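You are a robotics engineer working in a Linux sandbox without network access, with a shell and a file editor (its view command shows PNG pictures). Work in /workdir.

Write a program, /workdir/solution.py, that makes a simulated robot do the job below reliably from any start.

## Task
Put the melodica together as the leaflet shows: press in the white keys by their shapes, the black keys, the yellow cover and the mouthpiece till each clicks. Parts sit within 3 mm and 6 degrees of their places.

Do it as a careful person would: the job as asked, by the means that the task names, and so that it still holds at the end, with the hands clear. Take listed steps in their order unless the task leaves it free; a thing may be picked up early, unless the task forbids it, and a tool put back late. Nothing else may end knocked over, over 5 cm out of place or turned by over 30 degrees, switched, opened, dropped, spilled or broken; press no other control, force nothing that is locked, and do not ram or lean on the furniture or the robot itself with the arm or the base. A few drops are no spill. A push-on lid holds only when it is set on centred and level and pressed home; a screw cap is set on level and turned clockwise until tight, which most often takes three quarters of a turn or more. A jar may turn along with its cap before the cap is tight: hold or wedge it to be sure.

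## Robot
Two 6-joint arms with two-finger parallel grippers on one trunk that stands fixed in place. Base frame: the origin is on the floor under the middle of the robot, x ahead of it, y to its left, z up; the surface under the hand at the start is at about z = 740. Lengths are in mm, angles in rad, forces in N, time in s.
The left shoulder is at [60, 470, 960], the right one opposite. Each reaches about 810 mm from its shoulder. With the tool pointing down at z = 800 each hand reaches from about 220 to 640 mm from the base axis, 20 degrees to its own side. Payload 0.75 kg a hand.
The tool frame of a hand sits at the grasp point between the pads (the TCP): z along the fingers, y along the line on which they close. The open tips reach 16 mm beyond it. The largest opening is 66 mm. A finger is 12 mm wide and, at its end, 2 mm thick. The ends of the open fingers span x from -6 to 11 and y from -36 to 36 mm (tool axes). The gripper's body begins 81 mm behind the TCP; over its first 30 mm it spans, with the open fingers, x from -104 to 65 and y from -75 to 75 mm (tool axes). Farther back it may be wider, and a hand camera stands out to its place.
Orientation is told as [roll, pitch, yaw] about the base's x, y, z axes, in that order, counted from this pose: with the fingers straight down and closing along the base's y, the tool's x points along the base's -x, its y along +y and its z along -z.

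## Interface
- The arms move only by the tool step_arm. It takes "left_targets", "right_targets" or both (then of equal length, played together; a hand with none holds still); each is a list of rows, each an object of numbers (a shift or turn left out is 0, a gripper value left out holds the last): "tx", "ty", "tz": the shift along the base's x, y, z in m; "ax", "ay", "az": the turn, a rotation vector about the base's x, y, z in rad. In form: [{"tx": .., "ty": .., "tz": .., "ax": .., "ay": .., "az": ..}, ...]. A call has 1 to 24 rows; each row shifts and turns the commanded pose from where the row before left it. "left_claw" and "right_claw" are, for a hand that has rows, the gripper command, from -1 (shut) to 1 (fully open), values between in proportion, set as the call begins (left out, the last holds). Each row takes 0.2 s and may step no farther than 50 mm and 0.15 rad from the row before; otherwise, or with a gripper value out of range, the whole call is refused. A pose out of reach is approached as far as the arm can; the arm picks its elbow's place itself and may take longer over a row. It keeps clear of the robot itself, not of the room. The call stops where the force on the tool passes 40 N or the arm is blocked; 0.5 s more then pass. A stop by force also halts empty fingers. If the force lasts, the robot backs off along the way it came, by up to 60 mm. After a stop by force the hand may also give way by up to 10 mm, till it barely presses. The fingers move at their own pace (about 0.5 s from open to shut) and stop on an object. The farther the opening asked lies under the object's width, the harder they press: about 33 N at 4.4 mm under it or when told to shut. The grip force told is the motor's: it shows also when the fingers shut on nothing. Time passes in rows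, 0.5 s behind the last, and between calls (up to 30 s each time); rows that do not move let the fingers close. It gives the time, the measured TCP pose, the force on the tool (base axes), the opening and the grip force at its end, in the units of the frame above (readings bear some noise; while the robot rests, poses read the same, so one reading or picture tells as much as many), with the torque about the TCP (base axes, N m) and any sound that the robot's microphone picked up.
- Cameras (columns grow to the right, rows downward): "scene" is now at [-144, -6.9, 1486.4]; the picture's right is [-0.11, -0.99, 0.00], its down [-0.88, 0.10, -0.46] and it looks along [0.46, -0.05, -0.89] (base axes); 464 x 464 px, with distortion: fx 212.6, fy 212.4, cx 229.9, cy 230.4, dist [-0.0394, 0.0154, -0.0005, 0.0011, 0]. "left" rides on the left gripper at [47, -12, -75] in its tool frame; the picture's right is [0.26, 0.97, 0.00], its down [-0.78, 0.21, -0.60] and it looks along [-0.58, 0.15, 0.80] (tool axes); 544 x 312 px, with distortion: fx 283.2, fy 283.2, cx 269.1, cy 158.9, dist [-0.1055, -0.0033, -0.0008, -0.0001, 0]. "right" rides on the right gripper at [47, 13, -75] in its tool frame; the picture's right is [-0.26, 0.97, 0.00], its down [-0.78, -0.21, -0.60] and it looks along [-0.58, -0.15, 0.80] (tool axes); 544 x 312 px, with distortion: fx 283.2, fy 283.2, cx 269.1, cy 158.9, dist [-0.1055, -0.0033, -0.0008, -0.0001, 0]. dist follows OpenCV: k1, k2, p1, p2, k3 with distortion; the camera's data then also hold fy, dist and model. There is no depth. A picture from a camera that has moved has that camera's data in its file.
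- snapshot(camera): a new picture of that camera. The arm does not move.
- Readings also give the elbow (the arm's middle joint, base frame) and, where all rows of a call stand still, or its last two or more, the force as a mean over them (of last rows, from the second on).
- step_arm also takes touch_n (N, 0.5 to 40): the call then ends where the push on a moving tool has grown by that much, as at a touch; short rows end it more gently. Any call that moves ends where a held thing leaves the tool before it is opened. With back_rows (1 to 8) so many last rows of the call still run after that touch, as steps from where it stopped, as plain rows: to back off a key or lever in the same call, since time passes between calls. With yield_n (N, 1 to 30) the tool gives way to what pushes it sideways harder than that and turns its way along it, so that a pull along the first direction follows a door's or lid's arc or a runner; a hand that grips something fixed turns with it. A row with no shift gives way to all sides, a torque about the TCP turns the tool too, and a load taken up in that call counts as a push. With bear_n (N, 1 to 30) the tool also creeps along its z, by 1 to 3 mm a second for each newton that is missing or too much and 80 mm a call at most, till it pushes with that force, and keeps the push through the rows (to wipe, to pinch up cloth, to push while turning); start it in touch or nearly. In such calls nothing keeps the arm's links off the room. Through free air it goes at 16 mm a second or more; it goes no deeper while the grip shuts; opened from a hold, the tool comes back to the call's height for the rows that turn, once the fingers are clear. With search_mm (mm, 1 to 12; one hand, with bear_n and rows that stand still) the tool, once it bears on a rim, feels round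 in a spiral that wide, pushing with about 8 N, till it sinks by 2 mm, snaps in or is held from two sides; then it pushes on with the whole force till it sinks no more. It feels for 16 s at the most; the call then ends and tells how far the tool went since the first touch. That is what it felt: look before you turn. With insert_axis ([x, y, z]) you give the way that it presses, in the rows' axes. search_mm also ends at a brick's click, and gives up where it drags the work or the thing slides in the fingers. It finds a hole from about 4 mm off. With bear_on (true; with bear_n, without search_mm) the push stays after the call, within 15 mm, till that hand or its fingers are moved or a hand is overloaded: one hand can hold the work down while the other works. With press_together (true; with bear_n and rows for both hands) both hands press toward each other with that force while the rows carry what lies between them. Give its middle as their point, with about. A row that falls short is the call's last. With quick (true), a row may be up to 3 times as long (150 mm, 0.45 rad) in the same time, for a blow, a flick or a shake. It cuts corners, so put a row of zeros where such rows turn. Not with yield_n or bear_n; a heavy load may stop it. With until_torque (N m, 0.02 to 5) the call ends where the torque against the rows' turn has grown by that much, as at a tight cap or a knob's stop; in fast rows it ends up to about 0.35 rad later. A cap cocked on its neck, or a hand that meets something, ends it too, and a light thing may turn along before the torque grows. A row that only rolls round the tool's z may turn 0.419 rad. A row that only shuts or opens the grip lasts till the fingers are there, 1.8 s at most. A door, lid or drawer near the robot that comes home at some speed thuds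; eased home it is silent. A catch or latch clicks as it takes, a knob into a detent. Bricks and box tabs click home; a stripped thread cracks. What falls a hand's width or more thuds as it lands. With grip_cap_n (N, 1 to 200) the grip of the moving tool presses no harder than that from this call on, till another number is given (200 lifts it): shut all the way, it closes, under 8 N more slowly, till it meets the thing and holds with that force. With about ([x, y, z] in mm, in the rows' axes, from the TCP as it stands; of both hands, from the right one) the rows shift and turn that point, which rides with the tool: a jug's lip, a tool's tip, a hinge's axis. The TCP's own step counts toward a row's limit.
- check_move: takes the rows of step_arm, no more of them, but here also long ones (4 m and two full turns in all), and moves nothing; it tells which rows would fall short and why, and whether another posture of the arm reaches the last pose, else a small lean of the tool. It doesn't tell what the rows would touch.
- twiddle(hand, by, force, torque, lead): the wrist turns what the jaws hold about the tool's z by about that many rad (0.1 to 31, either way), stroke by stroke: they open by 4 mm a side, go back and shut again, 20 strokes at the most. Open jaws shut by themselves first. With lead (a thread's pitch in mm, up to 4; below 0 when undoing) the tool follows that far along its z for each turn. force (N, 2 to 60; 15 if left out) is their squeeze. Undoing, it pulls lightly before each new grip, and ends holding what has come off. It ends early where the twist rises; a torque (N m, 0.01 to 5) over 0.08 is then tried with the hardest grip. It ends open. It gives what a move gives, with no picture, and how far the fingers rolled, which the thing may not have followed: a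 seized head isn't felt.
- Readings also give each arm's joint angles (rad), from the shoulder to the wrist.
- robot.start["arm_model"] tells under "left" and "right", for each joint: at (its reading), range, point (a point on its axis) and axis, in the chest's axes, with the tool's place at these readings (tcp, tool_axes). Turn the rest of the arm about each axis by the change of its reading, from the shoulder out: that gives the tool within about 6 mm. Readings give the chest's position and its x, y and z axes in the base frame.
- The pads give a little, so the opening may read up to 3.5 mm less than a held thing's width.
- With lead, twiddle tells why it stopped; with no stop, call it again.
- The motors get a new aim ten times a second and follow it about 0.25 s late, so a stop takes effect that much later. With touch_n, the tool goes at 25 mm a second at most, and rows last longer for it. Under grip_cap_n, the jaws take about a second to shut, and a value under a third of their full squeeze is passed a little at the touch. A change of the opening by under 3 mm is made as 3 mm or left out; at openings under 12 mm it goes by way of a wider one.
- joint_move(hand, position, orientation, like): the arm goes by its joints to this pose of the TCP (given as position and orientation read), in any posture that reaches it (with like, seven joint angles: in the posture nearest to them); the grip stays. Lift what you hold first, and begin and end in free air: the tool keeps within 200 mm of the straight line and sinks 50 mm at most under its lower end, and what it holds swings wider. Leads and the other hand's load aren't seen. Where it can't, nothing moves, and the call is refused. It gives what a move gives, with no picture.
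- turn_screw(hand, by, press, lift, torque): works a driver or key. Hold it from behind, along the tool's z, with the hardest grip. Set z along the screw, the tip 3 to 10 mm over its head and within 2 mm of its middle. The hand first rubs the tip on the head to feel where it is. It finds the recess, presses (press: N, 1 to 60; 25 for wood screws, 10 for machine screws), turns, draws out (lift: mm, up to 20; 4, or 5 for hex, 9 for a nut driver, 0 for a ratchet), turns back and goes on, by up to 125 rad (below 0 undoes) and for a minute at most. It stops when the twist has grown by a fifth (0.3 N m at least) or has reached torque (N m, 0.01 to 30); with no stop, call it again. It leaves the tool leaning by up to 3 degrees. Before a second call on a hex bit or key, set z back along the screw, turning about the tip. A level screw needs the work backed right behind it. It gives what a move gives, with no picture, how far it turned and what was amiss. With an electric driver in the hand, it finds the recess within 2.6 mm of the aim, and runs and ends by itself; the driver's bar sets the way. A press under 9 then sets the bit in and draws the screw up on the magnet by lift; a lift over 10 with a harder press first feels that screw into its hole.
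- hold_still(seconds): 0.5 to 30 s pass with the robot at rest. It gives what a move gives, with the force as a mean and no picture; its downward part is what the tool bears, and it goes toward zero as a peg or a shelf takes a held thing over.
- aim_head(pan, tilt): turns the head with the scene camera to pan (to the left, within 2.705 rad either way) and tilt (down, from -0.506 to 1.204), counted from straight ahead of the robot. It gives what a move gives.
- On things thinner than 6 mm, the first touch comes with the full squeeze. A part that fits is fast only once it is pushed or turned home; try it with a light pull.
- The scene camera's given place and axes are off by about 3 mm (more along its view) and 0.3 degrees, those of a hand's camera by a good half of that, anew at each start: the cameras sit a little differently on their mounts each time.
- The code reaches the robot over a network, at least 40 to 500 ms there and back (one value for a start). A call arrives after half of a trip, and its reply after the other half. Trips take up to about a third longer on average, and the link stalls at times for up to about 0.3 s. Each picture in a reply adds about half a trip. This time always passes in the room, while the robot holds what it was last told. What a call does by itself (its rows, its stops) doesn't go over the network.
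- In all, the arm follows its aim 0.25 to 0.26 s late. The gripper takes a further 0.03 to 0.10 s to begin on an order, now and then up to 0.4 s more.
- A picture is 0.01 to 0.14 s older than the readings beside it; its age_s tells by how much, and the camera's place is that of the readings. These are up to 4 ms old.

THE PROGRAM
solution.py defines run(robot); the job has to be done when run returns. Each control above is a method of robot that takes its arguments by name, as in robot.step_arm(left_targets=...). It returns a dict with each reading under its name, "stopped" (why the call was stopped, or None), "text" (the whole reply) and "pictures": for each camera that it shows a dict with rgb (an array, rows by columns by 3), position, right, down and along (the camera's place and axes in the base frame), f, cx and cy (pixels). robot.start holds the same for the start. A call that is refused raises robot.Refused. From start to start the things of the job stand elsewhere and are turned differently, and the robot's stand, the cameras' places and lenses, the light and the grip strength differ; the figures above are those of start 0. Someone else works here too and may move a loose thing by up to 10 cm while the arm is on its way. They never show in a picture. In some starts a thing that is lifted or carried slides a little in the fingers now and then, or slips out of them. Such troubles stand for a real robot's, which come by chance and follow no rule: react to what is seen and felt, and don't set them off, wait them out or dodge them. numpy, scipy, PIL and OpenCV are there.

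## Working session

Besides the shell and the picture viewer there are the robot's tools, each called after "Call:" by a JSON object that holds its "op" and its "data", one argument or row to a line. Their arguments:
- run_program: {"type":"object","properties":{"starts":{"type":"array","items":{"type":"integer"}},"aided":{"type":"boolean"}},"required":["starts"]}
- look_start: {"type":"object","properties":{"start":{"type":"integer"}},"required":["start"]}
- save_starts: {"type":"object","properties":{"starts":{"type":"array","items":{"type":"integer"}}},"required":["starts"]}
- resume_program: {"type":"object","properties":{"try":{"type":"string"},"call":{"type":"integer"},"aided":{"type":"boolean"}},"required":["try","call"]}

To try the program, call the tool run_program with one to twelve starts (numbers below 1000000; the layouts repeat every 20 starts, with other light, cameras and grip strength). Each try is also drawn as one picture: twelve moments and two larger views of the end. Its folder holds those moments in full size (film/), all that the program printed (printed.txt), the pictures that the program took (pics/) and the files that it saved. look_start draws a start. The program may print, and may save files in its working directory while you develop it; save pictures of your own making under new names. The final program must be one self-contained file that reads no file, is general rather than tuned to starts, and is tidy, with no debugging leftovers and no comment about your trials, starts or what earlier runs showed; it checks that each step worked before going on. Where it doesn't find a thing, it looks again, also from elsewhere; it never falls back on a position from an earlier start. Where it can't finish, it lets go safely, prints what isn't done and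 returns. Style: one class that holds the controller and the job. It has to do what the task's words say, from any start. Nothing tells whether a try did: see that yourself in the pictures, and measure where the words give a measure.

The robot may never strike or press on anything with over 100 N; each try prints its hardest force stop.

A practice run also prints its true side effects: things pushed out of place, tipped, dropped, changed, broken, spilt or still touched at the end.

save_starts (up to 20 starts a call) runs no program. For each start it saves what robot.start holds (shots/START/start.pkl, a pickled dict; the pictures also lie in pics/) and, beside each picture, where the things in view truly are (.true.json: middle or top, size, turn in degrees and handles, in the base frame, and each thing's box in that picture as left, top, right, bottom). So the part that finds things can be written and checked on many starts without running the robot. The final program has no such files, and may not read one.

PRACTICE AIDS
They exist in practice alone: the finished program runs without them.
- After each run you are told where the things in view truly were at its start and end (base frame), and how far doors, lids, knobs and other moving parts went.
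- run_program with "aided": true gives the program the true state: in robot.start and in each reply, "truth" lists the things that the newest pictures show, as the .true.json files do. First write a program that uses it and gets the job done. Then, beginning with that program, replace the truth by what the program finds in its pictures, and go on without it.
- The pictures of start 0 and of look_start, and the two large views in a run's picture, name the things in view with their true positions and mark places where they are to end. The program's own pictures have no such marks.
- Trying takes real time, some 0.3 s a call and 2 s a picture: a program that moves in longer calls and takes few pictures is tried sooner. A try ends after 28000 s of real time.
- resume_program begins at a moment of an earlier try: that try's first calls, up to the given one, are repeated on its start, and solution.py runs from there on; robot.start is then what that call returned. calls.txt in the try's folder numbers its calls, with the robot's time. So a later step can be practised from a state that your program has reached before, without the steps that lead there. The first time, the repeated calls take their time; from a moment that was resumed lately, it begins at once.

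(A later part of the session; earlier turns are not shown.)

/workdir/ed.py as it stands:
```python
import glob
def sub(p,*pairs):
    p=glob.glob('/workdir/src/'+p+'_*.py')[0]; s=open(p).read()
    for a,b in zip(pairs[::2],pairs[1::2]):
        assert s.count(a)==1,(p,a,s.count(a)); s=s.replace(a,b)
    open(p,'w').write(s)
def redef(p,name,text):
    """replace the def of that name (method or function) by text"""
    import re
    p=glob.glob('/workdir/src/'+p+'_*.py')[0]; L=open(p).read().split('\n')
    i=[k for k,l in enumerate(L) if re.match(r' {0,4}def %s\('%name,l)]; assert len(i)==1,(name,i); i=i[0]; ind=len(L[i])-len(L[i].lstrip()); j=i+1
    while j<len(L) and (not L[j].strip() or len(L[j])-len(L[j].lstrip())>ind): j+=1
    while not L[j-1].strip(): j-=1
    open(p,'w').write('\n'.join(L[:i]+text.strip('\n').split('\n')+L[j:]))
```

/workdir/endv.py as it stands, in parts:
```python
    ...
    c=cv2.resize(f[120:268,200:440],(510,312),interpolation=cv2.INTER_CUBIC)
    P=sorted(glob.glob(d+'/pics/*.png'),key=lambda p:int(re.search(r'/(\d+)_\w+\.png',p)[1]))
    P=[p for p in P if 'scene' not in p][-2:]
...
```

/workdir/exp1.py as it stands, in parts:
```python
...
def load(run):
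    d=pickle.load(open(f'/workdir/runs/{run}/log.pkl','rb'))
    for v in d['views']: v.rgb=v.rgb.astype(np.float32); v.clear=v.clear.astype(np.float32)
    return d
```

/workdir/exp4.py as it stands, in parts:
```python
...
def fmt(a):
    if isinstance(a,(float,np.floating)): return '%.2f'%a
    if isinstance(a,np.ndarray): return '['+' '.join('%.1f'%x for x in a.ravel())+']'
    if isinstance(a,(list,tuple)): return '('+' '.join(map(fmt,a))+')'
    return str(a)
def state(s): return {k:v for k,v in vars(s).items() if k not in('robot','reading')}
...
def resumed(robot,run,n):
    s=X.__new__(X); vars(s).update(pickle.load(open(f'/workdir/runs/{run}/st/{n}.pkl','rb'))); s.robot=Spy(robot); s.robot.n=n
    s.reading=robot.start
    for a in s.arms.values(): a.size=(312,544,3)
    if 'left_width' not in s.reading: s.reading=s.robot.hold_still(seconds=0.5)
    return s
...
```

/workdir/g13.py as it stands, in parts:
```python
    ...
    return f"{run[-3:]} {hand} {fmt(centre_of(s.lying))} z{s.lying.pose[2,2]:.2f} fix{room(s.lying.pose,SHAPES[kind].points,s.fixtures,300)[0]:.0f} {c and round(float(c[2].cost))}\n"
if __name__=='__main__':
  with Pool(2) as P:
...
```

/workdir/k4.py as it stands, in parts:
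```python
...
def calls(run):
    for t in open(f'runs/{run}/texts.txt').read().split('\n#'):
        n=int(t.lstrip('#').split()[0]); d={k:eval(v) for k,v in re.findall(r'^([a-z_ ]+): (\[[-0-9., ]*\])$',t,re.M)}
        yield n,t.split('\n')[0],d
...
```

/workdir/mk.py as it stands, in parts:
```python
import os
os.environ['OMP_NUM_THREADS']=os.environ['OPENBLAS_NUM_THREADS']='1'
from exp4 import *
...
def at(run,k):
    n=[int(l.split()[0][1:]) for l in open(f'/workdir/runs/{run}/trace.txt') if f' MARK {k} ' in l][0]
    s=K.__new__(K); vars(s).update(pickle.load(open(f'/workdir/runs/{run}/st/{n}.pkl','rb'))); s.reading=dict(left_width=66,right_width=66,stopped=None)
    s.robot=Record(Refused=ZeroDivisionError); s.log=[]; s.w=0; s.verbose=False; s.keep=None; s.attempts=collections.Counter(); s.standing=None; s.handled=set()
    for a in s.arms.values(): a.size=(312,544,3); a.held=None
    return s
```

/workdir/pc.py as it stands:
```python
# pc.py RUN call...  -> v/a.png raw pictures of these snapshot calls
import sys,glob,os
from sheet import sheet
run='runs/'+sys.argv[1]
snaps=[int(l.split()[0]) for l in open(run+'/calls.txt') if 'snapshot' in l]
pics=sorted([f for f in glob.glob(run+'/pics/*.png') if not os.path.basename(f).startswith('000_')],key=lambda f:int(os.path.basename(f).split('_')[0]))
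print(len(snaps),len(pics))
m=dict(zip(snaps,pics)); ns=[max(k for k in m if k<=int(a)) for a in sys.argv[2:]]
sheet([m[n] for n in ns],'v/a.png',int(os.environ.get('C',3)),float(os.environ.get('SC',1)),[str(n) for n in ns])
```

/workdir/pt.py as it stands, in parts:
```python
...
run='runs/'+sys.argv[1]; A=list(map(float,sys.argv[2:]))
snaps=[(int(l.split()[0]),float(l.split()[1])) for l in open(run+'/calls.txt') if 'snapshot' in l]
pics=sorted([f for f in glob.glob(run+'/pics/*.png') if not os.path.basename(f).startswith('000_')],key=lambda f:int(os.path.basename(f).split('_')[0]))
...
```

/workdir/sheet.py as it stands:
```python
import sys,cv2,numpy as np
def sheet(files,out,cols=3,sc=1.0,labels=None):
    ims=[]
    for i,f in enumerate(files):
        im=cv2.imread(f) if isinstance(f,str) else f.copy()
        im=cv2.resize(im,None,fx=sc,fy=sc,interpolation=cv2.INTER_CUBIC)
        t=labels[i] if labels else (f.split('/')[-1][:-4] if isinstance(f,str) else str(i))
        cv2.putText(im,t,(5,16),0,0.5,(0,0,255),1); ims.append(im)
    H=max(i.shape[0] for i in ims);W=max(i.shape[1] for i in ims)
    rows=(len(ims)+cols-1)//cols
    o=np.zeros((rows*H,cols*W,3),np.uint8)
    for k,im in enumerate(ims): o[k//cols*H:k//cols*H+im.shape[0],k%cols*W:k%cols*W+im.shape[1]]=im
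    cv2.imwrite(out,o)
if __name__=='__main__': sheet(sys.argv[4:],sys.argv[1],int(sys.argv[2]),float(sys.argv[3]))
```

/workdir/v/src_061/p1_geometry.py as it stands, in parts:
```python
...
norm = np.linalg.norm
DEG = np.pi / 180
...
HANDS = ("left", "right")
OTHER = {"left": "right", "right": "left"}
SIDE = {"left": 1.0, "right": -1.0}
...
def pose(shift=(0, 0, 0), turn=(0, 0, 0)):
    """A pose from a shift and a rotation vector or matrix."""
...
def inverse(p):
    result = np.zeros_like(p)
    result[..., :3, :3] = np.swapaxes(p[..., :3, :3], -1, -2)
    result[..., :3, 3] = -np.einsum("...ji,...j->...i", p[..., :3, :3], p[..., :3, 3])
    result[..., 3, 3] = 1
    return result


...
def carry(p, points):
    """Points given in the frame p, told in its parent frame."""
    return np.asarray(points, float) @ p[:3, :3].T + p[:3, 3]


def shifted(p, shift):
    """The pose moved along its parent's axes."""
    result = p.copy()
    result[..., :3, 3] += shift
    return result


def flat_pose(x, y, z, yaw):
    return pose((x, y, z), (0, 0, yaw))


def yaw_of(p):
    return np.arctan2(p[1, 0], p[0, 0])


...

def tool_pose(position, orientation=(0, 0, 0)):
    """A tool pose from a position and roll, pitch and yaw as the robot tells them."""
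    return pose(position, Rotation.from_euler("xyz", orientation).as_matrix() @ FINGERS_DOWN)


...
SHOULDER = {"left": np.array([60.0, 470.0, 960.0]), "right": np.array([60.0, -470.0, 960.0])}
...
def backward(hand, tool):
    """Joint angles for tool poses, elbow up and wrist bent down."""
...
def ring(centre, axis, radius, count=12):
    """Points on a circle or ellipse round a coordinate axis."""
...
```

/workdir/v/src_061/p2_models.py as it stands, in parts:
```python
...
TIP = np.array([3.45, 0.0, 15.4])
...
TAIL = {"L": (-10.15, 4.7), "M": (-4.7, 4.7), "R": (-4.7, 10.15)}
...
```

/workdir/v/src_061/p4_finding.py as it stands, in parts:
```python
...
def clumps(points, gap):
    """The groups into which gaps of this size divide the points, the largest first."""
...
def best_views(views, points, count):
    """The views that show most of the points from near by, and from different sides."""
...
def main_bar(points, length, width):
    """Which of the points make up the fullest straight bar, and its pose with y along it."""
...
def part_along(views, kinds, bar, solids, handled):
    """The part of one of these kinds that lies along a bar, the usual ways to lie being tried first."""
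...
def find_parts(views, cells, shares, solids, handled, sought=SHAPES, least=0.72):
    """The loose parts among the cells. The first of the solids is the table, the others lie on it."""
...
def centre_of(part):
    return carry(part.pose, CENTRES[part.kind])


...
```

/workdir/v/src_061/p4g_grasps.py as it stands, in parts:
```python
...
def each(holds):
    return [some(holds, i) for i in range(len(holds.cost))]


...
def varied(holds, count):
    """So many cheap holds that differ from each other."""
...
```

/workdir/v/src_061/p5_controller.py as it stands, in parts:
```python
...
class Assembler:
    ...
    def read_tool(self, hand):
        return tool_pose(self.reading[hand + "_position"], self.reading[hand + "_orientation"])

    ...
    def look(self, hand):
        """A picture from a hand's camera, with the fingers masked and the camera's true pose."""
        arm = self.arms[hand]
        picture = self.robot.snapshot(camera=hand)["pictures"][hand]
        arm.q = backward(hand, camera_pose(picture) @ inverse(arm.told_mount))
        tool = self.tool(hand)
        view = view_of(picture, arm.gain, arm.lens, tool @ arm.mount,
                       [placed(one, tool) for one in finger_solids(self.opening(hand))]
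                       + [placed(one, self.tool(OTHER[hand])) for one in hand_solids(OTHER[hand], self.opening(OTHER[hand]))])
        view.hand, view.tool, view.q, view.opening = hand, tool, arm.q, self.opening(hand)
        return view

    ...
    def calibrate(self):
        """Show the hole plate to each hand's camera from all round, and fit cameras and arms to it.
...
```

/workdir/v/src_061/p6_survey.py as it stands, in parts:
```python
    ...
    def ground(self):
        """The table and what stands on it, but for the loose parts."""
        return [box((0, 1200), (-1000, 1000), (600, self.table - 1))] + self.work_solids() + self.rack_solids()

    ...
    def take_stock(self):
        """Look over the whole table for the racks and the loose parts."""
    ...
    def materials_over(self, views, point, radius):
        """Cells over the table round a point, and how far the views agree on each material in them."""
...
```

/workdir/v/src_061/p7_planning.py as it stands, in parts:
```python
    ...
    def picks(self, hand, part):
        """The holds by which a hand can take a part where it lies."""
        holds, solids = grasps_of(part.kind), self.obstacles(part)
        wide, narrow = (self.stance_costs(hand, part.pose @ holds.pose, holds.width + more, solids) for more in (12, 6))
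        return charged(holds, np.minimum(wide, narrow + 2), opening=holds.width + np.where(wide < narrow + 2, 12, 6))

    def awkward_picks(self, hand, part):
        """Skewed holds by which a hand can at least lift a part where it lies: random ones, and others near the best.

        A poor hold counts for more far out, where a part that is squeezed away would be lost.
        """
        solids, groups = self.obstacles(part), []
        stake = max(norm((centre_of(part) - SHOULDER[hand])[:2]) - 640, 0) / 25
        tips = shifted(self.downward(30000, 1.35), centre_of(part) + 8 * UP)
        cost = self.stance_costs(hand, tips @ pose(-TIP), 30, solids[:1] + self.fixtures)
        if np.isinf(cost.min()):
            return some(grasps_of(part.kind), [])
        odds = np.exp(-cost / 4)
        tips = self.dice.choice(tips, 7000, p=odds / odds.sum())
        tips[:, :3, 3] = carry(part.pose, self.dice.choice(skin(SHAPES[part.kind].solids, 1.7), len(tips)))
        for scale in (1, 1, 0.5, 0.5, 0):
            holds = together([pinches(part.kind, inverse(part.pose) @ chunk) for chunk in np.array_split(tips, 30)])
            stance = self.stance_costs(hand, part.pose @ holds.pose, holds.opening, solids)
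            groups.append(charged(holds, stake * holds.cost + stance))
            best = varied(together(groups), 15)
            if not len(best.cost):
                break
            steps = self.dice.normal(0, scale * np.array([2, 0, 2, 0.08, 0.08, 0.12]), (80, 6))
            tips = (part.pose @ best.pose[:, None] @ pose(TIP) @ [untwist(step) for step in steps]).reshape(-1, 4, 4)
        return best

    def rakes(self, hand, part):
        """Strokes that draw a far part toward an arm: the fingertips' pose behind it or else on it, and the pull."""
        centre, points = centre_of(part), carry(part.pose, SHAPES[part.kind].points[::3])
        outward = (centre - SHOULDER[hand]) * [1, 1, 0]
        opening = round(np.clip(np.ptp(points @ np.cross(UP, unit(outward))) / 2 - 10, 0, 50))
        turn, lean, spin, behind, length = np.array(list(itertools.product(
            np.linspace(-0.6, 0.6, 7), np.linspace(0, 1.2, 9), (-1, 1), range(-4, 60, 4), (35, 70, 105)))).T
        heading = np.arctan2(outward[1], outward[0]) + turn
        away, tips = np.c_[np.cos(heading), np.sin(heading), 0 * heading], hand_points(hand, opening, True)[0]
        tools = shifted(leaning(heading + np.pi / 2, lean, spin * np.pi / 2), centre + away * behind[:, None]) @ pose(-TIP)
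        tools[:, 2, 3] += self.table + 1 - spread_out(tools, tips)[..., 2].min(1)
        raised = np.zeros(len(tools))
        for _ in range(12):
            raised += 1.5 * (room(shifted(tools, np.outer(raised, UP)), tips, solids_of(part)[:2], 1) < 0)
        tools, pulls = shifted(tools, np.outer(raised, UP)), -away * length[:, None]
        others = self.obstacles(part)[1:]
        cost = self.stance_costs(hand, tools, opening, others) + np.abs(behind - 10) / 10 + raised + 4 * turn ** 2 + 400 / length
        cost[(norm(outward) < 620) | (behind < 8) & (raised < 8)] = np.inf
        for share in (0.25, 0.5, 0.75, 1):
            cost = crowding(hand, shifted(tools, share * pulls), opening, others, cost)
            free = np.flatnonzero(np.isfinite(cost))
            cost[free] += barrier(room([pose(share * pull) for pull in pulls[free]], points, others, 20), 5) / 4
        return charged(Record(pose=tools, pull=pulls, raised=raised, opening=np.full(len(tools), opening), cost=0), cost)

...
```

```bash
cd /workdir && cat > pp.py <<'EOF'
# pp.py RUN x y z t0 t1 : pictures that have this point in frame, cropped round it
import sys,glob,os,json,cv2,numpy as np
run='runs/'+sys.argv[1]; P=np.array(list(map(float,sys.argv[2:5]))); t0,t1=map(float,sys.argv[5:7])
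snaps=[(int(l.split()[0]),float(l.split()[1])) for l in open(run+'/calls.txt') if 'snapshot' in l]
pics=sorted([f for f in glob.glob(run+'/pics/*.png') if not os.path.basename(f).startswith('000_')],key=lambda f:int(os.path.basename(f).split('_')[0]))
out=[]
for (n,t),p in zip(snaps,pics):
    if not t0<t<t1 or 'scene' in p: continue
    c=json.load(open(p[:-3]+'json')); d=P-c['position']; z=d@c['along']
    if z<20 or np.linalg.norm(d)>420: continue
    u,v=d@c['right']/z,d@c['down']/z; k=1+c['dist'][0]*(u*u+v*v); 
    if u*u+v*v>1.8: continue
    u,v=c['cx']+c['f']*u*k,c['cy']+c['f']*v*k
    if 0<u<544 and 0<v<312:
        im=cv2.getRectSubPix(cv2.imread(p),(180,140),(u,v)); cv2.putText(im,'%d t%d'%(n,t),(2,12),0,.4,(0,0,255),1); out.append(im)
print(len(out)); out=out[:48]; out+=[0*out[0]]*(-len(out)%8)
cv2.imwrite('v/a.png',np.vstack([np.hstack(out[i:i+8]) for i in range(0,len(out),8)]))
EOF
python pp.py 061_start815 180 278 745 0 1700
```

```text
67
```

View /workdir/v/a.png

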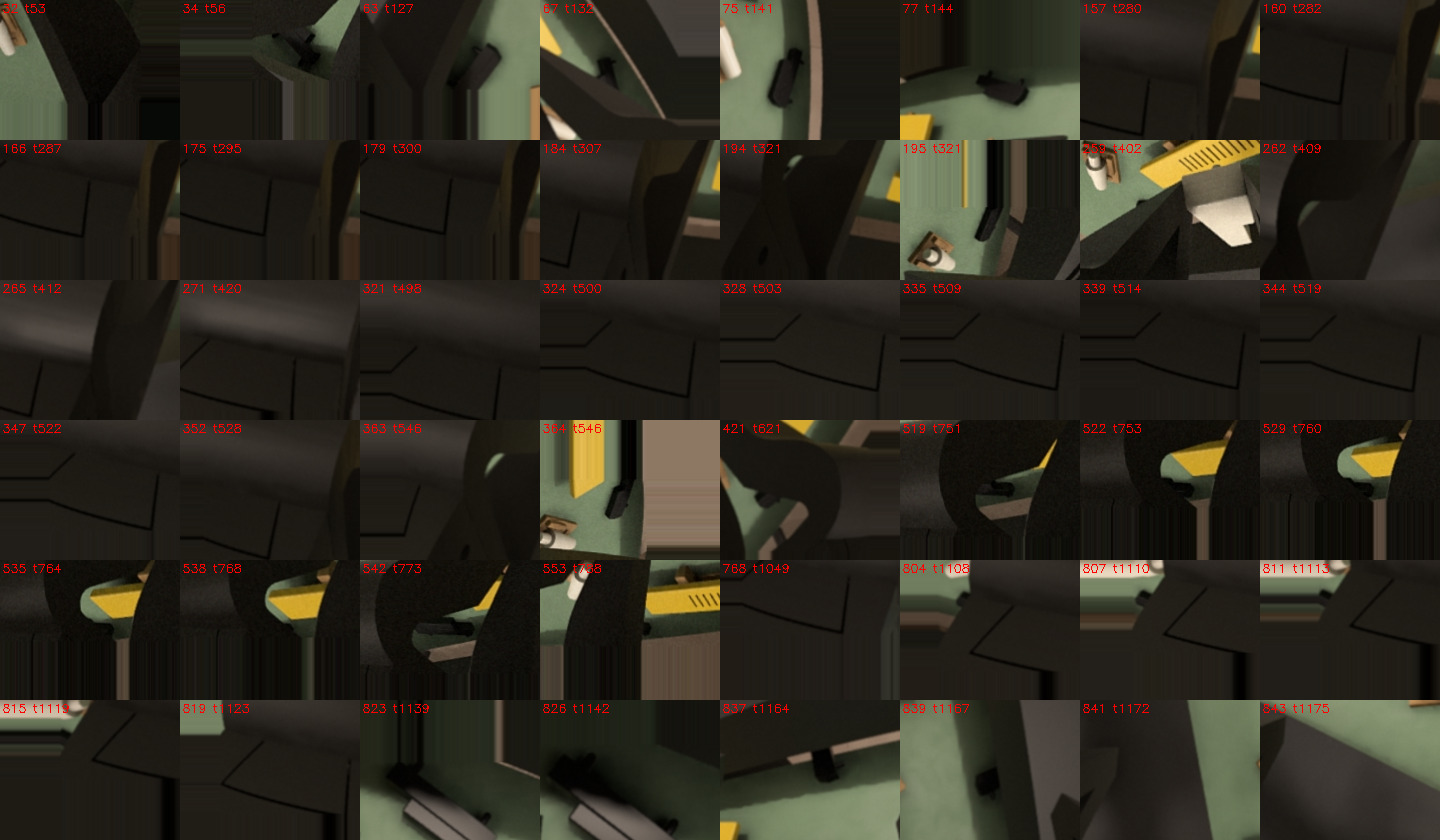

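```bash
cd /workdir && sed -n 820,837p runs/061_start815/calls.txt | tr '\n' ';'; python pc.py 061_start815 75 823 826 837 839 77; cp v/a.png v/b.png; python pp.py 061_start815 170 281 745 1160 3200
```

```text
820 1123.6 s snapshot;821 1135.2 s step_arm;822 1139.5 s step_arm;823 1139.6 s snapshot;824 1141.1 s step_arm;825 1142.7 s step_arm;826 1142.9 s snapshot;827 1144.1 s step_arm;828 1145.5 s step_arm;829 1146.5 s step_arm;830 1152.6 s step_arm;831 1154.2 s step_arm;832 1156.1 s step_arm;833 1157.3 s step_arm;834 1158.7 s step_arm;835 1162.7 s step_arm;836 1164.7 s step_arm;837 1164.9 s snapshot;830 830
55
```

View /workdir/v/b.png

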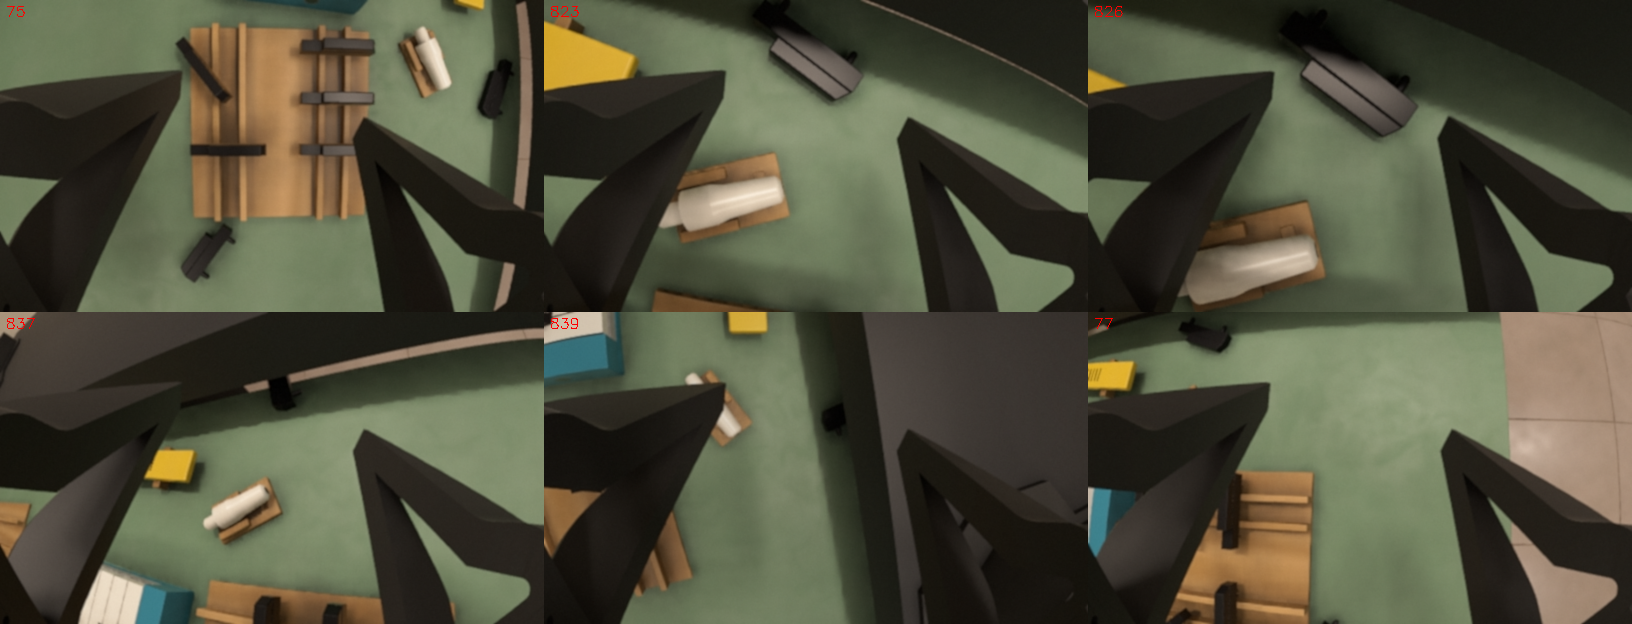

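```bash
cd /workdir && grep -H "nudge" runs/0[45]*/trace.txt | grep -v "^runs/05[89]" | cut -c6-170 | head -24; sed -n 1,135p src/p4g_grasps.py | sed -n '/^def pinches/,/^def barrier/p'; grep -n "def leaning" -A8 src/*.py
```

```text
040_start108/trace.txt:#824 t1066 nudge move_aside black left [741.9 244.0 744.7] (6.88 22.26) [3.5 -11.0 6.2] [0.0 -0.0 1.0] [-0.6 0.8 0.0]
042_start200/trace.txt:#901 t1201 nudge move_aside black left [623.0 259.9 754.8] (7.24 1.99) [1.0 -31.0 9.6] [0.4 -0.0 0.9] [0.8 -0.4 -0.4]
042_start200/trace.txt:#984 t1348 nudge move_aside black left [709.6 406.9 744.4] (6.94) [2.3 -2.6 11.0] [0.2 -0.3 0.9] [-0.6 0.6 0.4]
042_start204/trace.txt:#817 t1257 nudge move_aside black left [449.3 335.5 749.8] (2.13) [1.3 28.0 1.4] [-0.0 0.0 1.0] [-0.9 -0.5 0.0]
042_start204/trace.txt:#890 t1384 nudge move_aside black left [447.9 334.5 749.7] (2.01) [3.0 24.3 1.4] [-0.0 0.0 1.0] [-0.9 -0.3 -0.0]
042_start207/trace.txt:#936 t1312 nudge move_aside black left [704.0 298.8 746.5] (10.13) [-0.4 -20.7 -1.9] [-0.1 -1.0 0.3] [-0.7 0.3 0.6]
042_start207/trace.txt:#961 t1367 nudge move_aside black left [702.4 290.7 744.9] (12.60) [4.2 -7.1 21.7] [-0.0 -1.0 -0.1] [-0.7 -0.1 0.7]
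047_start308/trace.txt:#839 t1232 nudge move_aside black left [740.8 244.2 744.8] (6.85 22.15) [5.1 -10.1 7.4] [0.0 0.0 1.0] [-0.6 0.8 0.0]
047_start311/trace.txt:#921 t1294 nudge move_aside black left [557.3 286.3 750.0] (2.90) [0.0 35.4 5.5] [-0.2 0.1 1.0] [-1.0 -0.0 -0.2]
047_start315/trace.txt:#948 t1588 nudge move_aside black left [204.2 274.0 744.3] (1.99) [3.3 -6.7 7.9] [-0.0 -0.9 -0.4] [-0.9 0.2 -0.4]
047_start316/trace.txt:#854 t1190 nudge move_aside black left [618.8 230.4 746.2] (6.06 11.96 8.26 17.44 2.48) [3.1 -4.6 13.5] [-0.0 -1.0 -0.1] [-0.7 0.1 -0.7]
047_start316/trace.txt:#966 t1386 nudge move_aside black left [696.5 251.4 743.6] (6.70 16.08 10.64 11.95) [3.1 -10.3 13.5] [-0.0 -0.9 -0.4] [-0.8 -0.3 0.6]
047_start316/trace.txt:#1089 t1574 nudge move_aside black left [711.0 346.0 743.2] (6.41 11.94) [4.4 -6.8 19.9] [0.0 -1.0 -0.1] [-0.8 -0.1 0.6]
047_start319/trace.txt:#913 t1165 nudge move_aside black left [700.5 201.1 742.6] (15.47 18.47) [3.8 0.3 9.4] [0.1 0.4 -0.9] [-0.7 -0.6 -0.4]
049_start400/trace.txt:#799 t1167 nudge move_aside black left [624.6 259.0 756.1] (4.72 35.64 1.56) [0.2 -29.9 8.4] [0.4 -0.0 0.9] [0.8 -0.4 -0.4]
049_start400/trace.txt:#885 t1319 nudge move_aside black left [711.1 405.0 746.3] (4.18 34.59) [1.6 -4.6 10.6] [-0.2 0.3 -0.9] [-0.8 0.5 0.3]
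049_start404/trace.txt:#820 t1265 nudge move_aside black left [449.5 337.0 749.2] (2.06) [3.5 25.8 1.8] [0.0 -0.0 1.0] [-0.9 -0.5 0.0]
049_start407/trace.txt:#1777 t3128 nudge move_aside black left [706.4 297.0 746.7] (10.73) [4.0 -1.0 11.4] [0.1 -0.3 0.9] [-0.6 0.7 0.3]
049_start410/trace.txt:#906 t1190 nudge move_aside black left [378.0 297.1 750.2] (2.19) [1.6 30.1 1.5] [0.0 -0.0 1.0] [-1.0 -0.1 0.0]
049_start415/trace.txt:#850 t1131 nudge move_aside black left [202.6 274.7 743.8] (1.74) [3.5 -6.6 7.5] [0.0 -0.9 -0.4] [-0.9 0.2 -0.5]
049_start416/trace.txt:#788 t1222 nudge move_aside black left [620.3 229.8 747.3] (5.81 12.04 6.51 19.07 2.47) [4.2 -4.5 12.2] [-0.0 1.0 0.1] [-0.6 0.1 -0.8]
049_start416/trace.txt:#906 t1453 nudge move_aside black left [712.2 345.3 744.9] (6.48 17.25 5.86 12.04) [3.4 -9.3 22.0] [-0.0 -1.0 -0.1] [-0.7 -0.1 0.7]
049_start416/trace.txt:#1042 t1686 nudge move_aside black left [697.9 251.4 744.6] (6.65 17.34) [3.3 -10.1 14.0] [-0.0 -0.9 -0.4] [-0.8 -0.2 0.6]
049_start419/trace.txt:#776 t1313 nudge move_aside black left [697.6 200.7 743.7] (13.47 18.33) [3.6 1.0 9.6] [0.1 0.3 -0.9] [-0.7 -0.6 -0.3]
def pinches(kind, tips):
    """Holds of any skew, from poses of the fingertips in a part's frame: each is centred on what lies between them.

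    Between two parallel faces, a skewed hold only turns the part; elsewhere it may squeeze it out.
    """
    points = skin(SHAPES[kind].solids, 1.7)
    x, y, depth = np.moveaxis(spread_out(inverse(tips), points).astype(np.float32) * np.float32([1, 1, -1]), -1, 0)
    extents, contacts = np.zeros((3, 2, len(tips))), np.zeros((2, len(tips), 3))
    for (i, spare), (j, side) in itertools.product(enumerate((-2, 0, 2.5)), enumerate((1, -1))):
        height = np.where((depth > -spare) & (np.abs(x) < 4.7 + 0.25 * depth + spare), side * y - 0.1 * depth, -99)
        extents[i, j] = height.max(1)
        if not spare:
            touching = height > extents[i, j, :, None] - 0.5
            contacts[j] = touching @ points / touching.sum(1)[:, None]
    width, wedge, span = extents[1].sum(0), (extents[1] - extents[0]).max(0), contacts[0] - contacts[1]
    skew = norm(np.cross(span, tips[:, :3, 1]), axis=1) / np.maximum(width, 1)
    parallel = np.zeros(len(tips), bool)
    for axis, limits in BLOCKS[kind]:
        low, high = np.array(limits).T + np.outer((1, -1), np.where(np.arange(3) == LENGTHWISE[kind], 3, -0.5))
        parallel |= ((contacts > low) & (contacts < high)).all((0, 2)) & (np.abs(span[:, axis]) > np.ptp(limits[axis]) - 0.6)
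    tools = shifted(tips, tips[:, :3, 1] * (extents[2, 0] - extents[2, 1])[:, None] / 2) @ pose(-TIP)
    opening = 3 * np.round(extents[2].sum(0) / 3) + 9
    on_peg = sum((norm((contacts - (*peg, -5)) / (4.5, 4.5, 8), axis=-1) < 1).any(0) for peg in PEGS.get(kind, ()))
    cost = np.where(parallel, 1.5 * wedge ** 2 + 5 * skew ** 2, 1 + 4 * wedge ** 2 + 15 * skew ** 2 + 10 * on_peg)
    holds = Record(pose=tools, width=width, opening=opening, cost=cost + (norm(tips[:, :3, 3] - CENTRES[kind], axis=1) / 40) ** 2)
    return some(holds, (width > 8) & (opening <= FULL_OPENING) & (wedge < 2.2 + 0.6 * parallel) & (skew < 0.75))


def barrier(margin, scale):
src/p1_geometry.py:113:def leaning(heading, lean, spin):
src/p1_geometry.py-114-    """Poses whose z points down but for a lean toward some heading, for arrays of these angles."""
src/p1_geometry.py-115-    result = np.tile(np.eye(4), (len(heading), 1, 1))
src/p1_geometry.py-116-    result[:, :3, :3] = rotations(2, heading) @ rotations(0, np.pi - lean) @ rotations(2, spin)
src/p1_geometry.py-117-    return result
src/p1_geometry.py-118-
src/p1_geometry.py-119-
src/p1_geometry.py-120-def far_apart(points, count):
src/p1_geometry.py-121-    """Indices of so many points that lie far from each other."""
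```

```bash
cd /workdir && cat > g14.py <<'EOF'
import glob,re
for f in sorted(glob.glob('runs/0[45]*/trace.txt')):
    if f[5:8] in('058','059') or f[5:8]<'047': continue
    L=open(f).read().split('\n')
    for i,l in enumerate(L):
        if ' nudge move_aside' in l:
            v=re.findall(r'\[([^\]]*)\]',l); y=list(map(float,v[2].split()))
            nxt=[m for m in L[i+1:i+8]]
            g=next((m for m in nxt if ' grip ' in m),''); bad=any('SETBACK' in m for m in nxt[:nxt.index(g)+2]) if g else 'nogrip'
            if abs(y[1])>.7 or bad: print(f[5:8],f[14:17],l.split()[4],'|'.join(v[:4]),g.split(' grip ')[-1],'BAD '+str(bad) if bad else '')
EOF
python g14.py; grep -n "BLOCKS\s*=" -A4 src/p*.py; grep -n '"black"' src/p2_models.py | head; grep -n "def black_key" -A10 src/p2_models.py; grep -n "GENTLE_GRIP" src/p*.py | head -2
```

```text
047 315 black 204.2 274.0 744.3|3.3 -6.7 7.9|-0.0 -0.9 -0.4|-0.9 0.2 -0.4 [0.5 0.8 -0.7 -0.1 0.3 0.0] 53.60 52.30 
047 316 black 618.8 230.4 746.2|3.1 -4.6 13.5|-0.0 -1.0 -0.1|-0.7 0.1 -0.7 [-0.1 0.2 -0.9 0.1 -0.1 0.1] 1.00 48.67 BAD True
047 316 black 696.5 251.4 743.6|3.1 -10.3 13.5|-0.0 -0.9 -0.4|-0.8 -0.3 0.6 [-0.1 0.2 -0.7 0.0 0.2 0.3] 53.60 52.05 
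047 316 black 711.0 346.0 743.2|4.4 -6.8 19.9|0.0 -1.0 -0.1|-0.8 -0.1 0.6 [-0.4 0.0 -0.0 -0.0 -0.2 0.2] 50.60 48.71 
049 415 black 202.6 274.7 743.8|3.5 -6.6 7.5|0.0 -0.9 -0.4|-0.9 0.2 -0.5 [-0.2 0.5 -0.5 0.1 -0.3 -0.1] 53.50 52.27 
049 416 black 620.3 229.8 747.3|4.2 -4.5 12.2|-0.0 1.0 0.1|-0.6 0.1 -0.8 [-0.5 0.1 0.3 -0.0 0.1 -0.1] 1.30 48.65 BAD True
049 416 black 712.2 345.3 744.9|3.4 -9.3 22.0|-0.0 -1.0 -0.1|-0.7 -0.1 0.7 [0.5 0.0 -0.1 -0.0 -0.1 -0.2] 50.10 48.25 
049 416 black 697.9 251.4 744.6|3.3 -10.1 14.0|-0.0 -0.9 -0.4|-0.8 -0.2 0.6 [0.4 -0.2 -0.5 0.0 0.2 -0.4] 53.40 52.05 
052 507 black 707.1 298.4 745.1|-1.2 -21.4 -2.1|-0.1 -1.0 0.3|-0.7 0.3 0.7 [0.2 -0.5 0.4 -0.1 -0.1 0.1] 1.00 15.36 BAD True
052 507 black 728.8 291.2 743.0|4.7 -10.1 13.5|0.0 -0.9 -0.4|-0.7 -0.3 0.7 [0.1 0.9 0.4 -0.0 0.0 -0.2] 53.40 52.25 
052 513 black 604.1 347.5 746.3|1.6 -5.1 6.3|-0.0 0.9 0.4|-0.8 0.2 -0.5 [-0.2 -0.2 -1.1 -0.1 0.1 -0.1] 53.30 51.89 
055 604 black 616.5 154.0 744.8|3.4 -7.7 7.3|-0.0 -0.9 -0.4|-0.8 0.2 -0.6 [-0.4 0.4 -0.9 -0.0 0.1 0.1] 53.50 52.14 
055 616 black 619.9 227.5 746.6|4.1 -5.4 12.3|-0.0 1.0 0.1|-0.6 0.1 -0.8 [-0.2 1.0 0.3 -0.1 0.0 -0.0] 1.00 48.59 BAD True
055 616 black 697.5 249.1 743.8|3.9 -10.2 14.0|0.0 -0.9 -0.4|-0.8 -0.2 0.6 [0.5 -0.7 -0.2 -0.3 0.1 -0.1] 53.70 52.16 
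055 616 black 712.5 343.2 742.5|3.9 -9.4 20.9|-0.0 -1.0 -0.1|-0.8 -0.1 0.6 [0.5 -0.1 -0.2 -0.1 0.2 -0.0] 50.00 48.63 
src/p4g_grasps.py:6:BLOCKS = {kind: [(0, ((-10.15, 10.15), (-56, -11.1), (0, 12))), (0, (TAIL[kind], (-11.1, 56), (0, 12))),
src/p4g_grasps.py-7-                 (2, ((-10.15, 10.15), (-33, -11.1), (0, 12))), (2, ((-10.15, 10.15), (-56, -39), (0, 12))),
src/p4g_grasps.py-8-                 (2, (TAIL[kind], (-11.1, 56), (0, 12)))] for kind in TAIL}
src/p4g_grasps.py-9-BLOCKS.update(black=[(0, ((-4.5, 4.5), (-31, 15.4), (0, 20.6))), (0, ((-4.5, 4.5), (14, 32.7), (0, 11.8))),
src/p4g_grasps.py-10-                     (2, ((-4.5, 4.5), (-19, 15.4), (0, 20.6)))],
82:             + [("black", pose((x, BLACK_Y, PLATE_Z))) for x in BLACK_X])
97:    return [box((-4.5, 4.5), (-32.8, 32.7), (0, 11.8)), solid(ridge)] + peg_solids("black")
147:    "black": np.array([0.0, 0, 9]), "mouthpiece": np.array([-17.0, 0, 0])}
159:PRESS_SPOTS = {kind: np.array([0.0, -17, 12]) for kind in TAIL} | {"black": 20.6 * UP, "cover": 8.4 * UP}
160:NAMES = {kind: "white key" for kind in TAIL} | {"black": "black key", "cover": "cover", "mouthpiece": "mouthpiece"}
src/p2_models.py:7:GENTLE_GRIP, FULL_GRIP = 7, 200
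src/p8_handling.py:73:            self.grip(hand, 0, 9 if gently else 4, GENTLE_GRIP if gently else FULL_GRIP)
```

```bash
cd /workdir && sed -n 111,125p src/p5_controller.py; sed -n '/def calibrate(/,$p' src/p5_controller.py; grep -n "    def " src/p5_controller.py | tail -8; sed -n 72,80p src/p5_controller.py; sed -n '/^def table_materials/,/^def /p' src/p4_finding.py; sed -n '/^def trim_mat/,/^def /p' src/p*.py
```

```text
    def opening(self, hand):
        return self.reading[hand + "_width"]

    def look(self, hand):
        """A picture from a hand's camera, with the fingers masked and the camera's true pose."""
        arm = self.arms[hand]
        picture = self.robot.snapshot(camera=hand)["pictures"][hand]
        arm.q = backward(hand, camera_pose(picture) @ inverse(arm.told_mount))
        tool = self.tool(hand)
        view = view_of(picture, arm.gain, arm.lens, tool @ arm.mount,
                       [placed(one, tool) for one in finger_solids(self.opening(hand))]
                       + [placed(one, self.tool(OTHER[hand])) for one in hand_solids(OTHER[hand], self.opening(OTHER[hand]))])
        view.hand, view.tool, view.q, view.opening = hand, tool, arm.q, self.opening(hand)
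        return view

    def calibrate(self):
        """Show the hole plate to each hand's camera from all round, and fit cameras and arms to it.

        The hands take two turns each, so that it shows if the body is moved meanwhile.
        """
        self.survey()
        views = {hand: [] for hand in HANDS}
        for (count, opening), hand in itertools.product(((8, FULL_OPENING), (2, 25)), HANDS):
            self.grip(hand, FULL_OPENING, 1)
            tools = self.viewpoints(hand, carry(self.body, PLATE_Z * UP), (170, 330), 0.75)
            views[hand] += self.tour(hand, tools[far_apart(self.joints_for(hand, tools) * [3, 2, 1.5, 1, 1, 0.6], count)])
            if opening < FULL_OPENING:
                self.grip(hand, opening, 3)
                views[hand].append(self.look(hand))
            self.park(hand)
        spots = {hand: [dark_spots(view) for view in views[hand]] for hand in HANDS}
        options = []
        for body in (self.body, self.body @ pose(turn=np.pi * UP)):
            matches = {hand: [match for match in map(functools.partial(match_holes, body=body, slack=60),
                                                     views[hand], spots[hand]) if match] for hand in HANDS}
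            options.append((min(map(len, matches.values())), body, matches))
        count, body, matches = max(options, key=lambda option: option[0])
        self.note("holes", [o[0] for o in options], [[len(m.pixels) for m in ms] for ms in matches.values()])
        if count < 6:
            raise Setback("the body's holes were not made out")
        self.body = body
        for hand in HANDS:
            self.fit_lens(hand, matches[hand])
            self.fit_mount(hand, views[hand] + 2 * views[hand][-1:])
            self.arms[hand].gain *= balance([view.rgb for view in views[hand]])
        self.fit_arms(matches)
378:    def viewpoints(self, hand, targets, distances, lean, most=250, solids=()):
390:    def tour(self, hand, tools):
404:    def fit_mount(self, hand, views):
414:    def fit_lens(self, hand, matches):
418:        def residual(change):
430:    def fit_arms(self, matches):
437:        def residual(x):
460:    def calibrate(self):

class Assembler:
    """Drives both arms and puts the melodica together."""

    def __init__(self, robot):
        self.robot = robot
        self.reading = robot.start
        self.table = 740.0
        self.arms = {}
def table_materials(view, top, screens):
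    """A view's materials, with a mask of where it shows the table's top."""
    return materials(view) | {"shown": view.clear * silhouette(view, top) * (1 - grown(silhouette(view, screens), 3))}


def foreign_materials(view, count, body):
def trim_mat(views, mat, z):
    """The table's top with each edge moved to where the green ends in these closer views."""
    steps, edges = np.arange(-60.0, 60, 2), np.zeros((2, 2))
    masks = [materials(view)["mat"] for view in views]
    for axis, (i, side) in itertools.product((0, 1), enumerate((-1, 1))):
        spans = [np.linspace(40 - half, half - 40, 40) for half in mat.half]
        spans[axis] = side * (mat.half[axis] + steps)
        points = carry(mat.pose, corners_of(*spans, [z - mat.pose[2, 3]]))
        votes = sum((sample(mask, pixels_of(view, points)) - 0.3 * sample(view.clear, pixels_of(view, points)))
                    * (norm(points - view.pose[:3, 3], axis=1) < 500) for view, mask in zip(views, masks))
        profile = np.cumsum(votes.reshape(*map(len, spans)).sum(1 - axis))
        edges[axis, i] = side * (mat.half[axis] + steps[profile.argmax()] * (profile.max() > max(profile[-1], 0) + 20))
    return Record(pose=mat.pose @ pose((*edges.mean(1), z - mat.pose[2, 3])), half=np.ptp(edges, axis=1) / 2)


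def find_body(view, mat):
```

Call:
{"op": "save_starts", "data": {
  "starts": [815]
}}

```text
shots/815: start.pkl, pics/000_scene.true.json, pics/000_right.true.json, pics/000_left.true.json
```

```bash
cd /workdir && cat > rp.py <<'EOF'
# rebuild calibration and views of a built run from its stored pictures
import os
os.environ['OMP_NUM_THREADS']=os.environ['OPENBLAS_NUM_THREADS']='1'
from exp4 import *
class Tape:
    def __init__(s,run):
        d='/workdir/runs/'+run; s.n=0; s.Refused=ZeroDivisionError
        snaps=[int(l.split()[0]) for l in open(d+'/calls.txt') if 'snapshot' in l]
        pics=sorted([f for f in glob.glob(d+'/pics/*.png') if not os.path.basename(f).startswith('000_')],key=lambda f:int(os.path.basename(f).split('_')[0]))
        s.pics=dict(zip(snaps,pics)); s.start=pickle.load(open('/workdir/shots/%s/start.pkl'%run.split('start')[1],'rb'))
    def peek(s): return s.pics[min(k for k in s.pics if k>s.n)].split('_')[-1][:-4]
    def snapshot(s,camera):
        assert s.peek()==camera,(s.n,camera); s.n=min(k for k in s.pics if k>s.n); p=s.pics[s.n]
        return dict(pictures={camera:json.load(open(p[:-3]+'json'))|dict(rgb=cv2.imread(p)[...,::-1].copy())})
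class R(X):
    def note(s,*a,views=None,**k):
        if views: s.last=views
        if s.verbose: print(fmt(a))
    verbose=False
    def park(s,h): s.arms[h].q=backward(h,shifted(s.read_tool(h),(0,SIDE[h]*450,0)))
    def grip(s,h,o,*a): s.reading[h+'_width']=o
    def tour(s,h,tools):
        V=[]
        while len(V)<len(tools) and s.robot.peek()==h: V.append(s.look(h))
        return V
    def sweep(s,h): s.park(OTHER[h]); s.grip(h,66); return s.tour(h,range(99))
    def views(s,a,b):
        V=[]
        for k in s.robot.pics:
            if a<=k<=b:
                s.robot.n=k-1; h=s.robot.peek(); s.park(OTHER[h]); s.grip(h,66); V.append(s.look(h))
        return V
def replay(run):
    f=f'/workdir/v/rp_{run}.pkl'
    if os.path.exists(f):
        s=R.__new__(R); vars(s).update(pickle.load(open(f,'rb'))); s.robot=Tape(run); s.reading=s.robot.start; return s
    s=R(Tape(run)); s.calibrate(); s.take_stock(); pickle.dump(state(s),open(f,'wb')); return s
if __name__=='__main__':
    s=replay(sys.argv[1]); print(s.table,s.mat.pose[:3,3],s.mat.half,yaw_of(s.mat.pose)); print([fmt((p.kind,centre_of(p),p.share)) for p in s.parts if p.kind not in TAIL])
    print(' '.join('%d%s'%(k,p.split('_')[-1][0]) for k,p in s.robot.pics.items() if 830<k<850 or 950<k<1130))
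EOF
python rp.py 061_start815
```

```text
739.5661585778769 [490.05 -19.91 739.57] [328. 598.] -0.002259292710768745
['(cover [230.3 63.4 759.6] 0.76)', '(black [509.9 440.3 743.4] 0.88)', '(mouthpiece [290.6 251.0 755.6] 0.91)', '(black [387.1 247.7 764.7] 0.83)', '(black [204.1 273.8 744.5] 0.82)', '(black [484.2 337.5 764.4] 0.81)', '(black [504.8 268.4 764.7] 0.68)']
837l 839l 841l 843l 845l 848l 951l 952r 955l 956r 961l 962r 965l 968l 974l 978l 979r 981l 982r 986l 987r 989l 990r 992l 993r 997l 998r 1002l 1004l 1006l 1009l 1013r 1015r 1018r 1020r 1024l 1026l 1028l 1030l 1032l 1034l 1036l 1038l 1040l 1042l 1044l 1046l 1048l 1050l 1052l 1056r 1058r 1060r 1062r 1064r 1066r 1068r 1070r 1072r 1074r 1076r 1078r 1080r 1082r 1084r 1088l 1090l 1092l 1094l 1098r 1100r 1103r 1105r 1109l 1111l 1113l 1115l 1117l 1119l 1121l 1123l 1125l 1127l 1129l
```

```bash
cd /workdir && grep -H "nudge.*\[20[0-9]\.\|PICK black.*\[20[0-9]\." runs/0[45]*15/trace.txt runs/0[45]*95/trace.txt 2>/dev/null| cut -c6-150; grep "MARK 1[3-7]" runs/049_start415/trace.txt | cut -c1-24 | tr '\n' ' '; cat > e_.py <<'EOF'
from ed import *
sub('p7','''        """Strokes that draw a far part toward an arm: the fingertips' pose behind it or else on it, and the pull."""
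''','''        """Strokes that draw a part in from far out or from by the trunk: the fingertips' pose behind or on it, and the pull."""
''','''        outward = (centre - SHOULDER[hand]) * [1, 1, 0]
''','''        outward = np.array([-1.0, 0, 0]) if self.brink(part) else (centre - SHOULDER[hand]) * [1, 1, 0]
''','''        cost[(norm(outward) < 620) | (behind < 8) & (raised < 8)] = np.inf
''','''        cost[(norm(outward) < 620 and not self.brink(part)) | (behind < 8) & (raised < 8)] = np.inf
''','''    def awkward_picks(self, hand, part):
''','''    def brink(self, part):
        """How far a part lies within the strip along the table's near edge, from which it is easily lost under the trunk."""
        return max(80 - self.mat.half[0] - carry(inverse(self.mat.pose), centre_of(part))[0], 0)

    def awkward_picks(self, hand, part):
''','A poor hold counts for more far out, where','A poor hold counts for more far out and by the trunk, where',
''' - 640, 0) / 25
''',''' - 640, 0) / 25 + self.brink(part) / 2
''')
EOF
PYTHONPATH=. python e_.py; cat > g15.py <<'EOF'
from mk import *
for run in ('049_start415','047_start315','052_start515'):
    s=at(run,14); part=min(s.parts,key=lambda p:norm(centre_of(p)[:2]-(200,276))); print(run,fmt((centre_of(part),s.brink(part))))
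    for h in HANDS:
        w=s.awkward_picks(h,part); print(h,'picks',len(s.picks(h,part).cost),'awk',fmt(np.sort(w.cost)[:3]))
        w=s.rakes(h,part)
        for r in each(varied(w,4)): print('   ',fmt((r.cost,carry(r.pose,TIP),r.pose[:3,2],r.pose[:3,1],r.pull,r.raised,r.opening)))
EOF
python g15.py
```

```text
047_start315/trace.txt:#948 t1588 nudge move_aside black left [204.2 274.0 744.3] (1.99) [3.3 -6.7 7.9] [-0.0 -0.9 -0.4] [-0.9 0.2 -0.4]
049_start415/trace.txt:#850 t1131 nudge move_aside black left [202.6 274.7 743.8] (1.74) [3.5 -6.6 7.5] [0.0 -0.9 -0.4] [-0.9 0.2 -0.5]
#702 t932 MARK 13 cpu 66 #733 t967 MARK 14 cpu 69 #793 t1050 MARK 15 cpu 7 #850 t1131 MARK 16 cpu 8 #935 t1265 MARK 17 cpu 1 049_start415 ([202.6 274.7 743.8] 37.42)
left picks 0 awk [22.5 23.2 24.1]
    (20.50 [182.6 274.7 749.3] [-0.6 0.0 -0.8] [0.0 1.0 0.0] [35.0 -0.0 -0.0] 4.50 23)
    (20.73 [202.6 274.7 753.8] [-0.5 -0.3 -0.8] [-0.6 0.8 0.0] [86.7 59.3 -0.0] 9.00 23)
    (20.87 [195.2 271.6 752.2] [-0.5 -0.2 -0.8] [0.4 -0.9 0.0] [64.5 27.3 -0.0] 7.50 23)
    (23.04 [205.9 277.0 754.3] [-0.6 -0.4 -0.7] [0.6 -0.8 0.0] [57.8 39.5 -0.0] 9.00 23)
right picks 0 awk []
047_start315 ([204.2 274.0 744.3] 39.42)
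left picks 0 awk [24.4 24.6 24.7]
    (20.70 [204.2 274.0 753.8] [-0.5 -0.3 -0.8] [-0.6 0.8 0.0] [86.7 59.3 -0.0] 9.00 23)
    (20.87 [180.2 274.0 747.8] [-0.6 0.0 -0.8] [0.0 1.0 0.0] [35.0 -0.0 -0.0] 3.00 23)
    (21.00 [207.5 276.3 753.7] [-0.5 -0.3 -0.8] [0.6 -0.8 0.0] [86.7 59.3 -0.0] 9.00 23)
    (23.12 [180.2 274.0 746.2] [-0.6 0.0 -0.8] [-0.0 -1.0 0.0] [35.0 -0.0 -0.0] 1.50 23)
right picks 0 awk []Traceback (most recent call last):
  File "/workdir/g15.py", line 3, in <module>
    s=at(run,14); part=min(s.parts,key=lambda p:norm(centre_of(p)[:2]-(200,276))); print(run,fmt((centre_of(part),s.brink(part))))
  File "/workdir/mk.py", line 49, in at
    n=[int(l.split()[0][1:]) for l in open(f'/workdir/runs/{run}/trace.txt') if f' MARK {k} ' in l][0]
                                      ~~~~^^^^^^^^^^^^^^^^^^^^^^^^^^^^^^^^^^
FileNotFoundError: [Errno 2] No such file or directory: '/workdir/runs/052_start515/trace.txt'
```

```bash
cd /workdir && cat > e_.py <<'EOF'
from ed import *
sub('p7','self.brink(part) / 2','self.brink(part) / (1 + part.failures)')
EOF
PYTHONPATH=. python e_.py; cat res.py; sed -i "s/s.robot.n=n$/s.robot.n=n; vars(s).setdefault('handled',set())/" exp4.py; cat > g16.py <<'EOF'
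from rp import *
s=replay('061_start815'); P=np.array([175,279,755.])
for a,b in ((837,845),(1024,1052),(1109,1137)):
    V=s.views(a,b); cells,sh=s.materials_over(V,P,90)
    C=clumps(cells[sh['dark']>.72],7); print(a,[(len(c),fmt(c.mean(0)),fmt(main_bar(c,66,14)[2])) for c in C[:3] if len(c)>5])
    print('  ',[fmt((p.kind,centre_of(p),p.share,p.count,p.pose[2,:3])) for p in find_parts(V,cells,sh,s.ground(),set(),['black'])])
    near=best_views(V,ring(P,2,10),5); f=part_along(near,['black'],flat_pose(165,280,744,np.pi/2),s.ground(),set()); print('   fit',len(near),fmt((centre_of(f),f.share,f.count,f.pose[2,:3],yaw_of(f.pose)/DEG)))
EOF
python g16.py
```

```text
import sys; sys.path.insert(0,'/workdir')
from exp4 import *
RUN,N,UPTO='055_start615',542,9
def run(robot):
    s=resumed(robot,RUN,N)
    s.home=pickle.load(open(sorted(glob.glob(f'/workdir/runs/{RUN}/st/*.pkl'),key=lambda p:(len(p),p))[0],'rb'))['home']
    s.go_on(UPTO,tries=10)
837 [(117, '[185.9 282.1 754.5]', '34.06')]
   []
   fit 5 ([161.4 277.5 743.7] 0.27 633 [1.0 -0.0 -0.0] -164.78)
1024 [(177, '[185.2 278.8 756.7]', '41.62')]
   []
   fit 3 ([161.5 277.4 743.2] 0.84 208 [1.0 -0.0 -0.0] -142.65)
1109 [(101, '[183.9 287.0 753.4]', '41.79')]
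   []
   fit 2 ([162.2 276.0 741.9] 0.63 114 [1.0 -0.0 0.0] -172.73)
```

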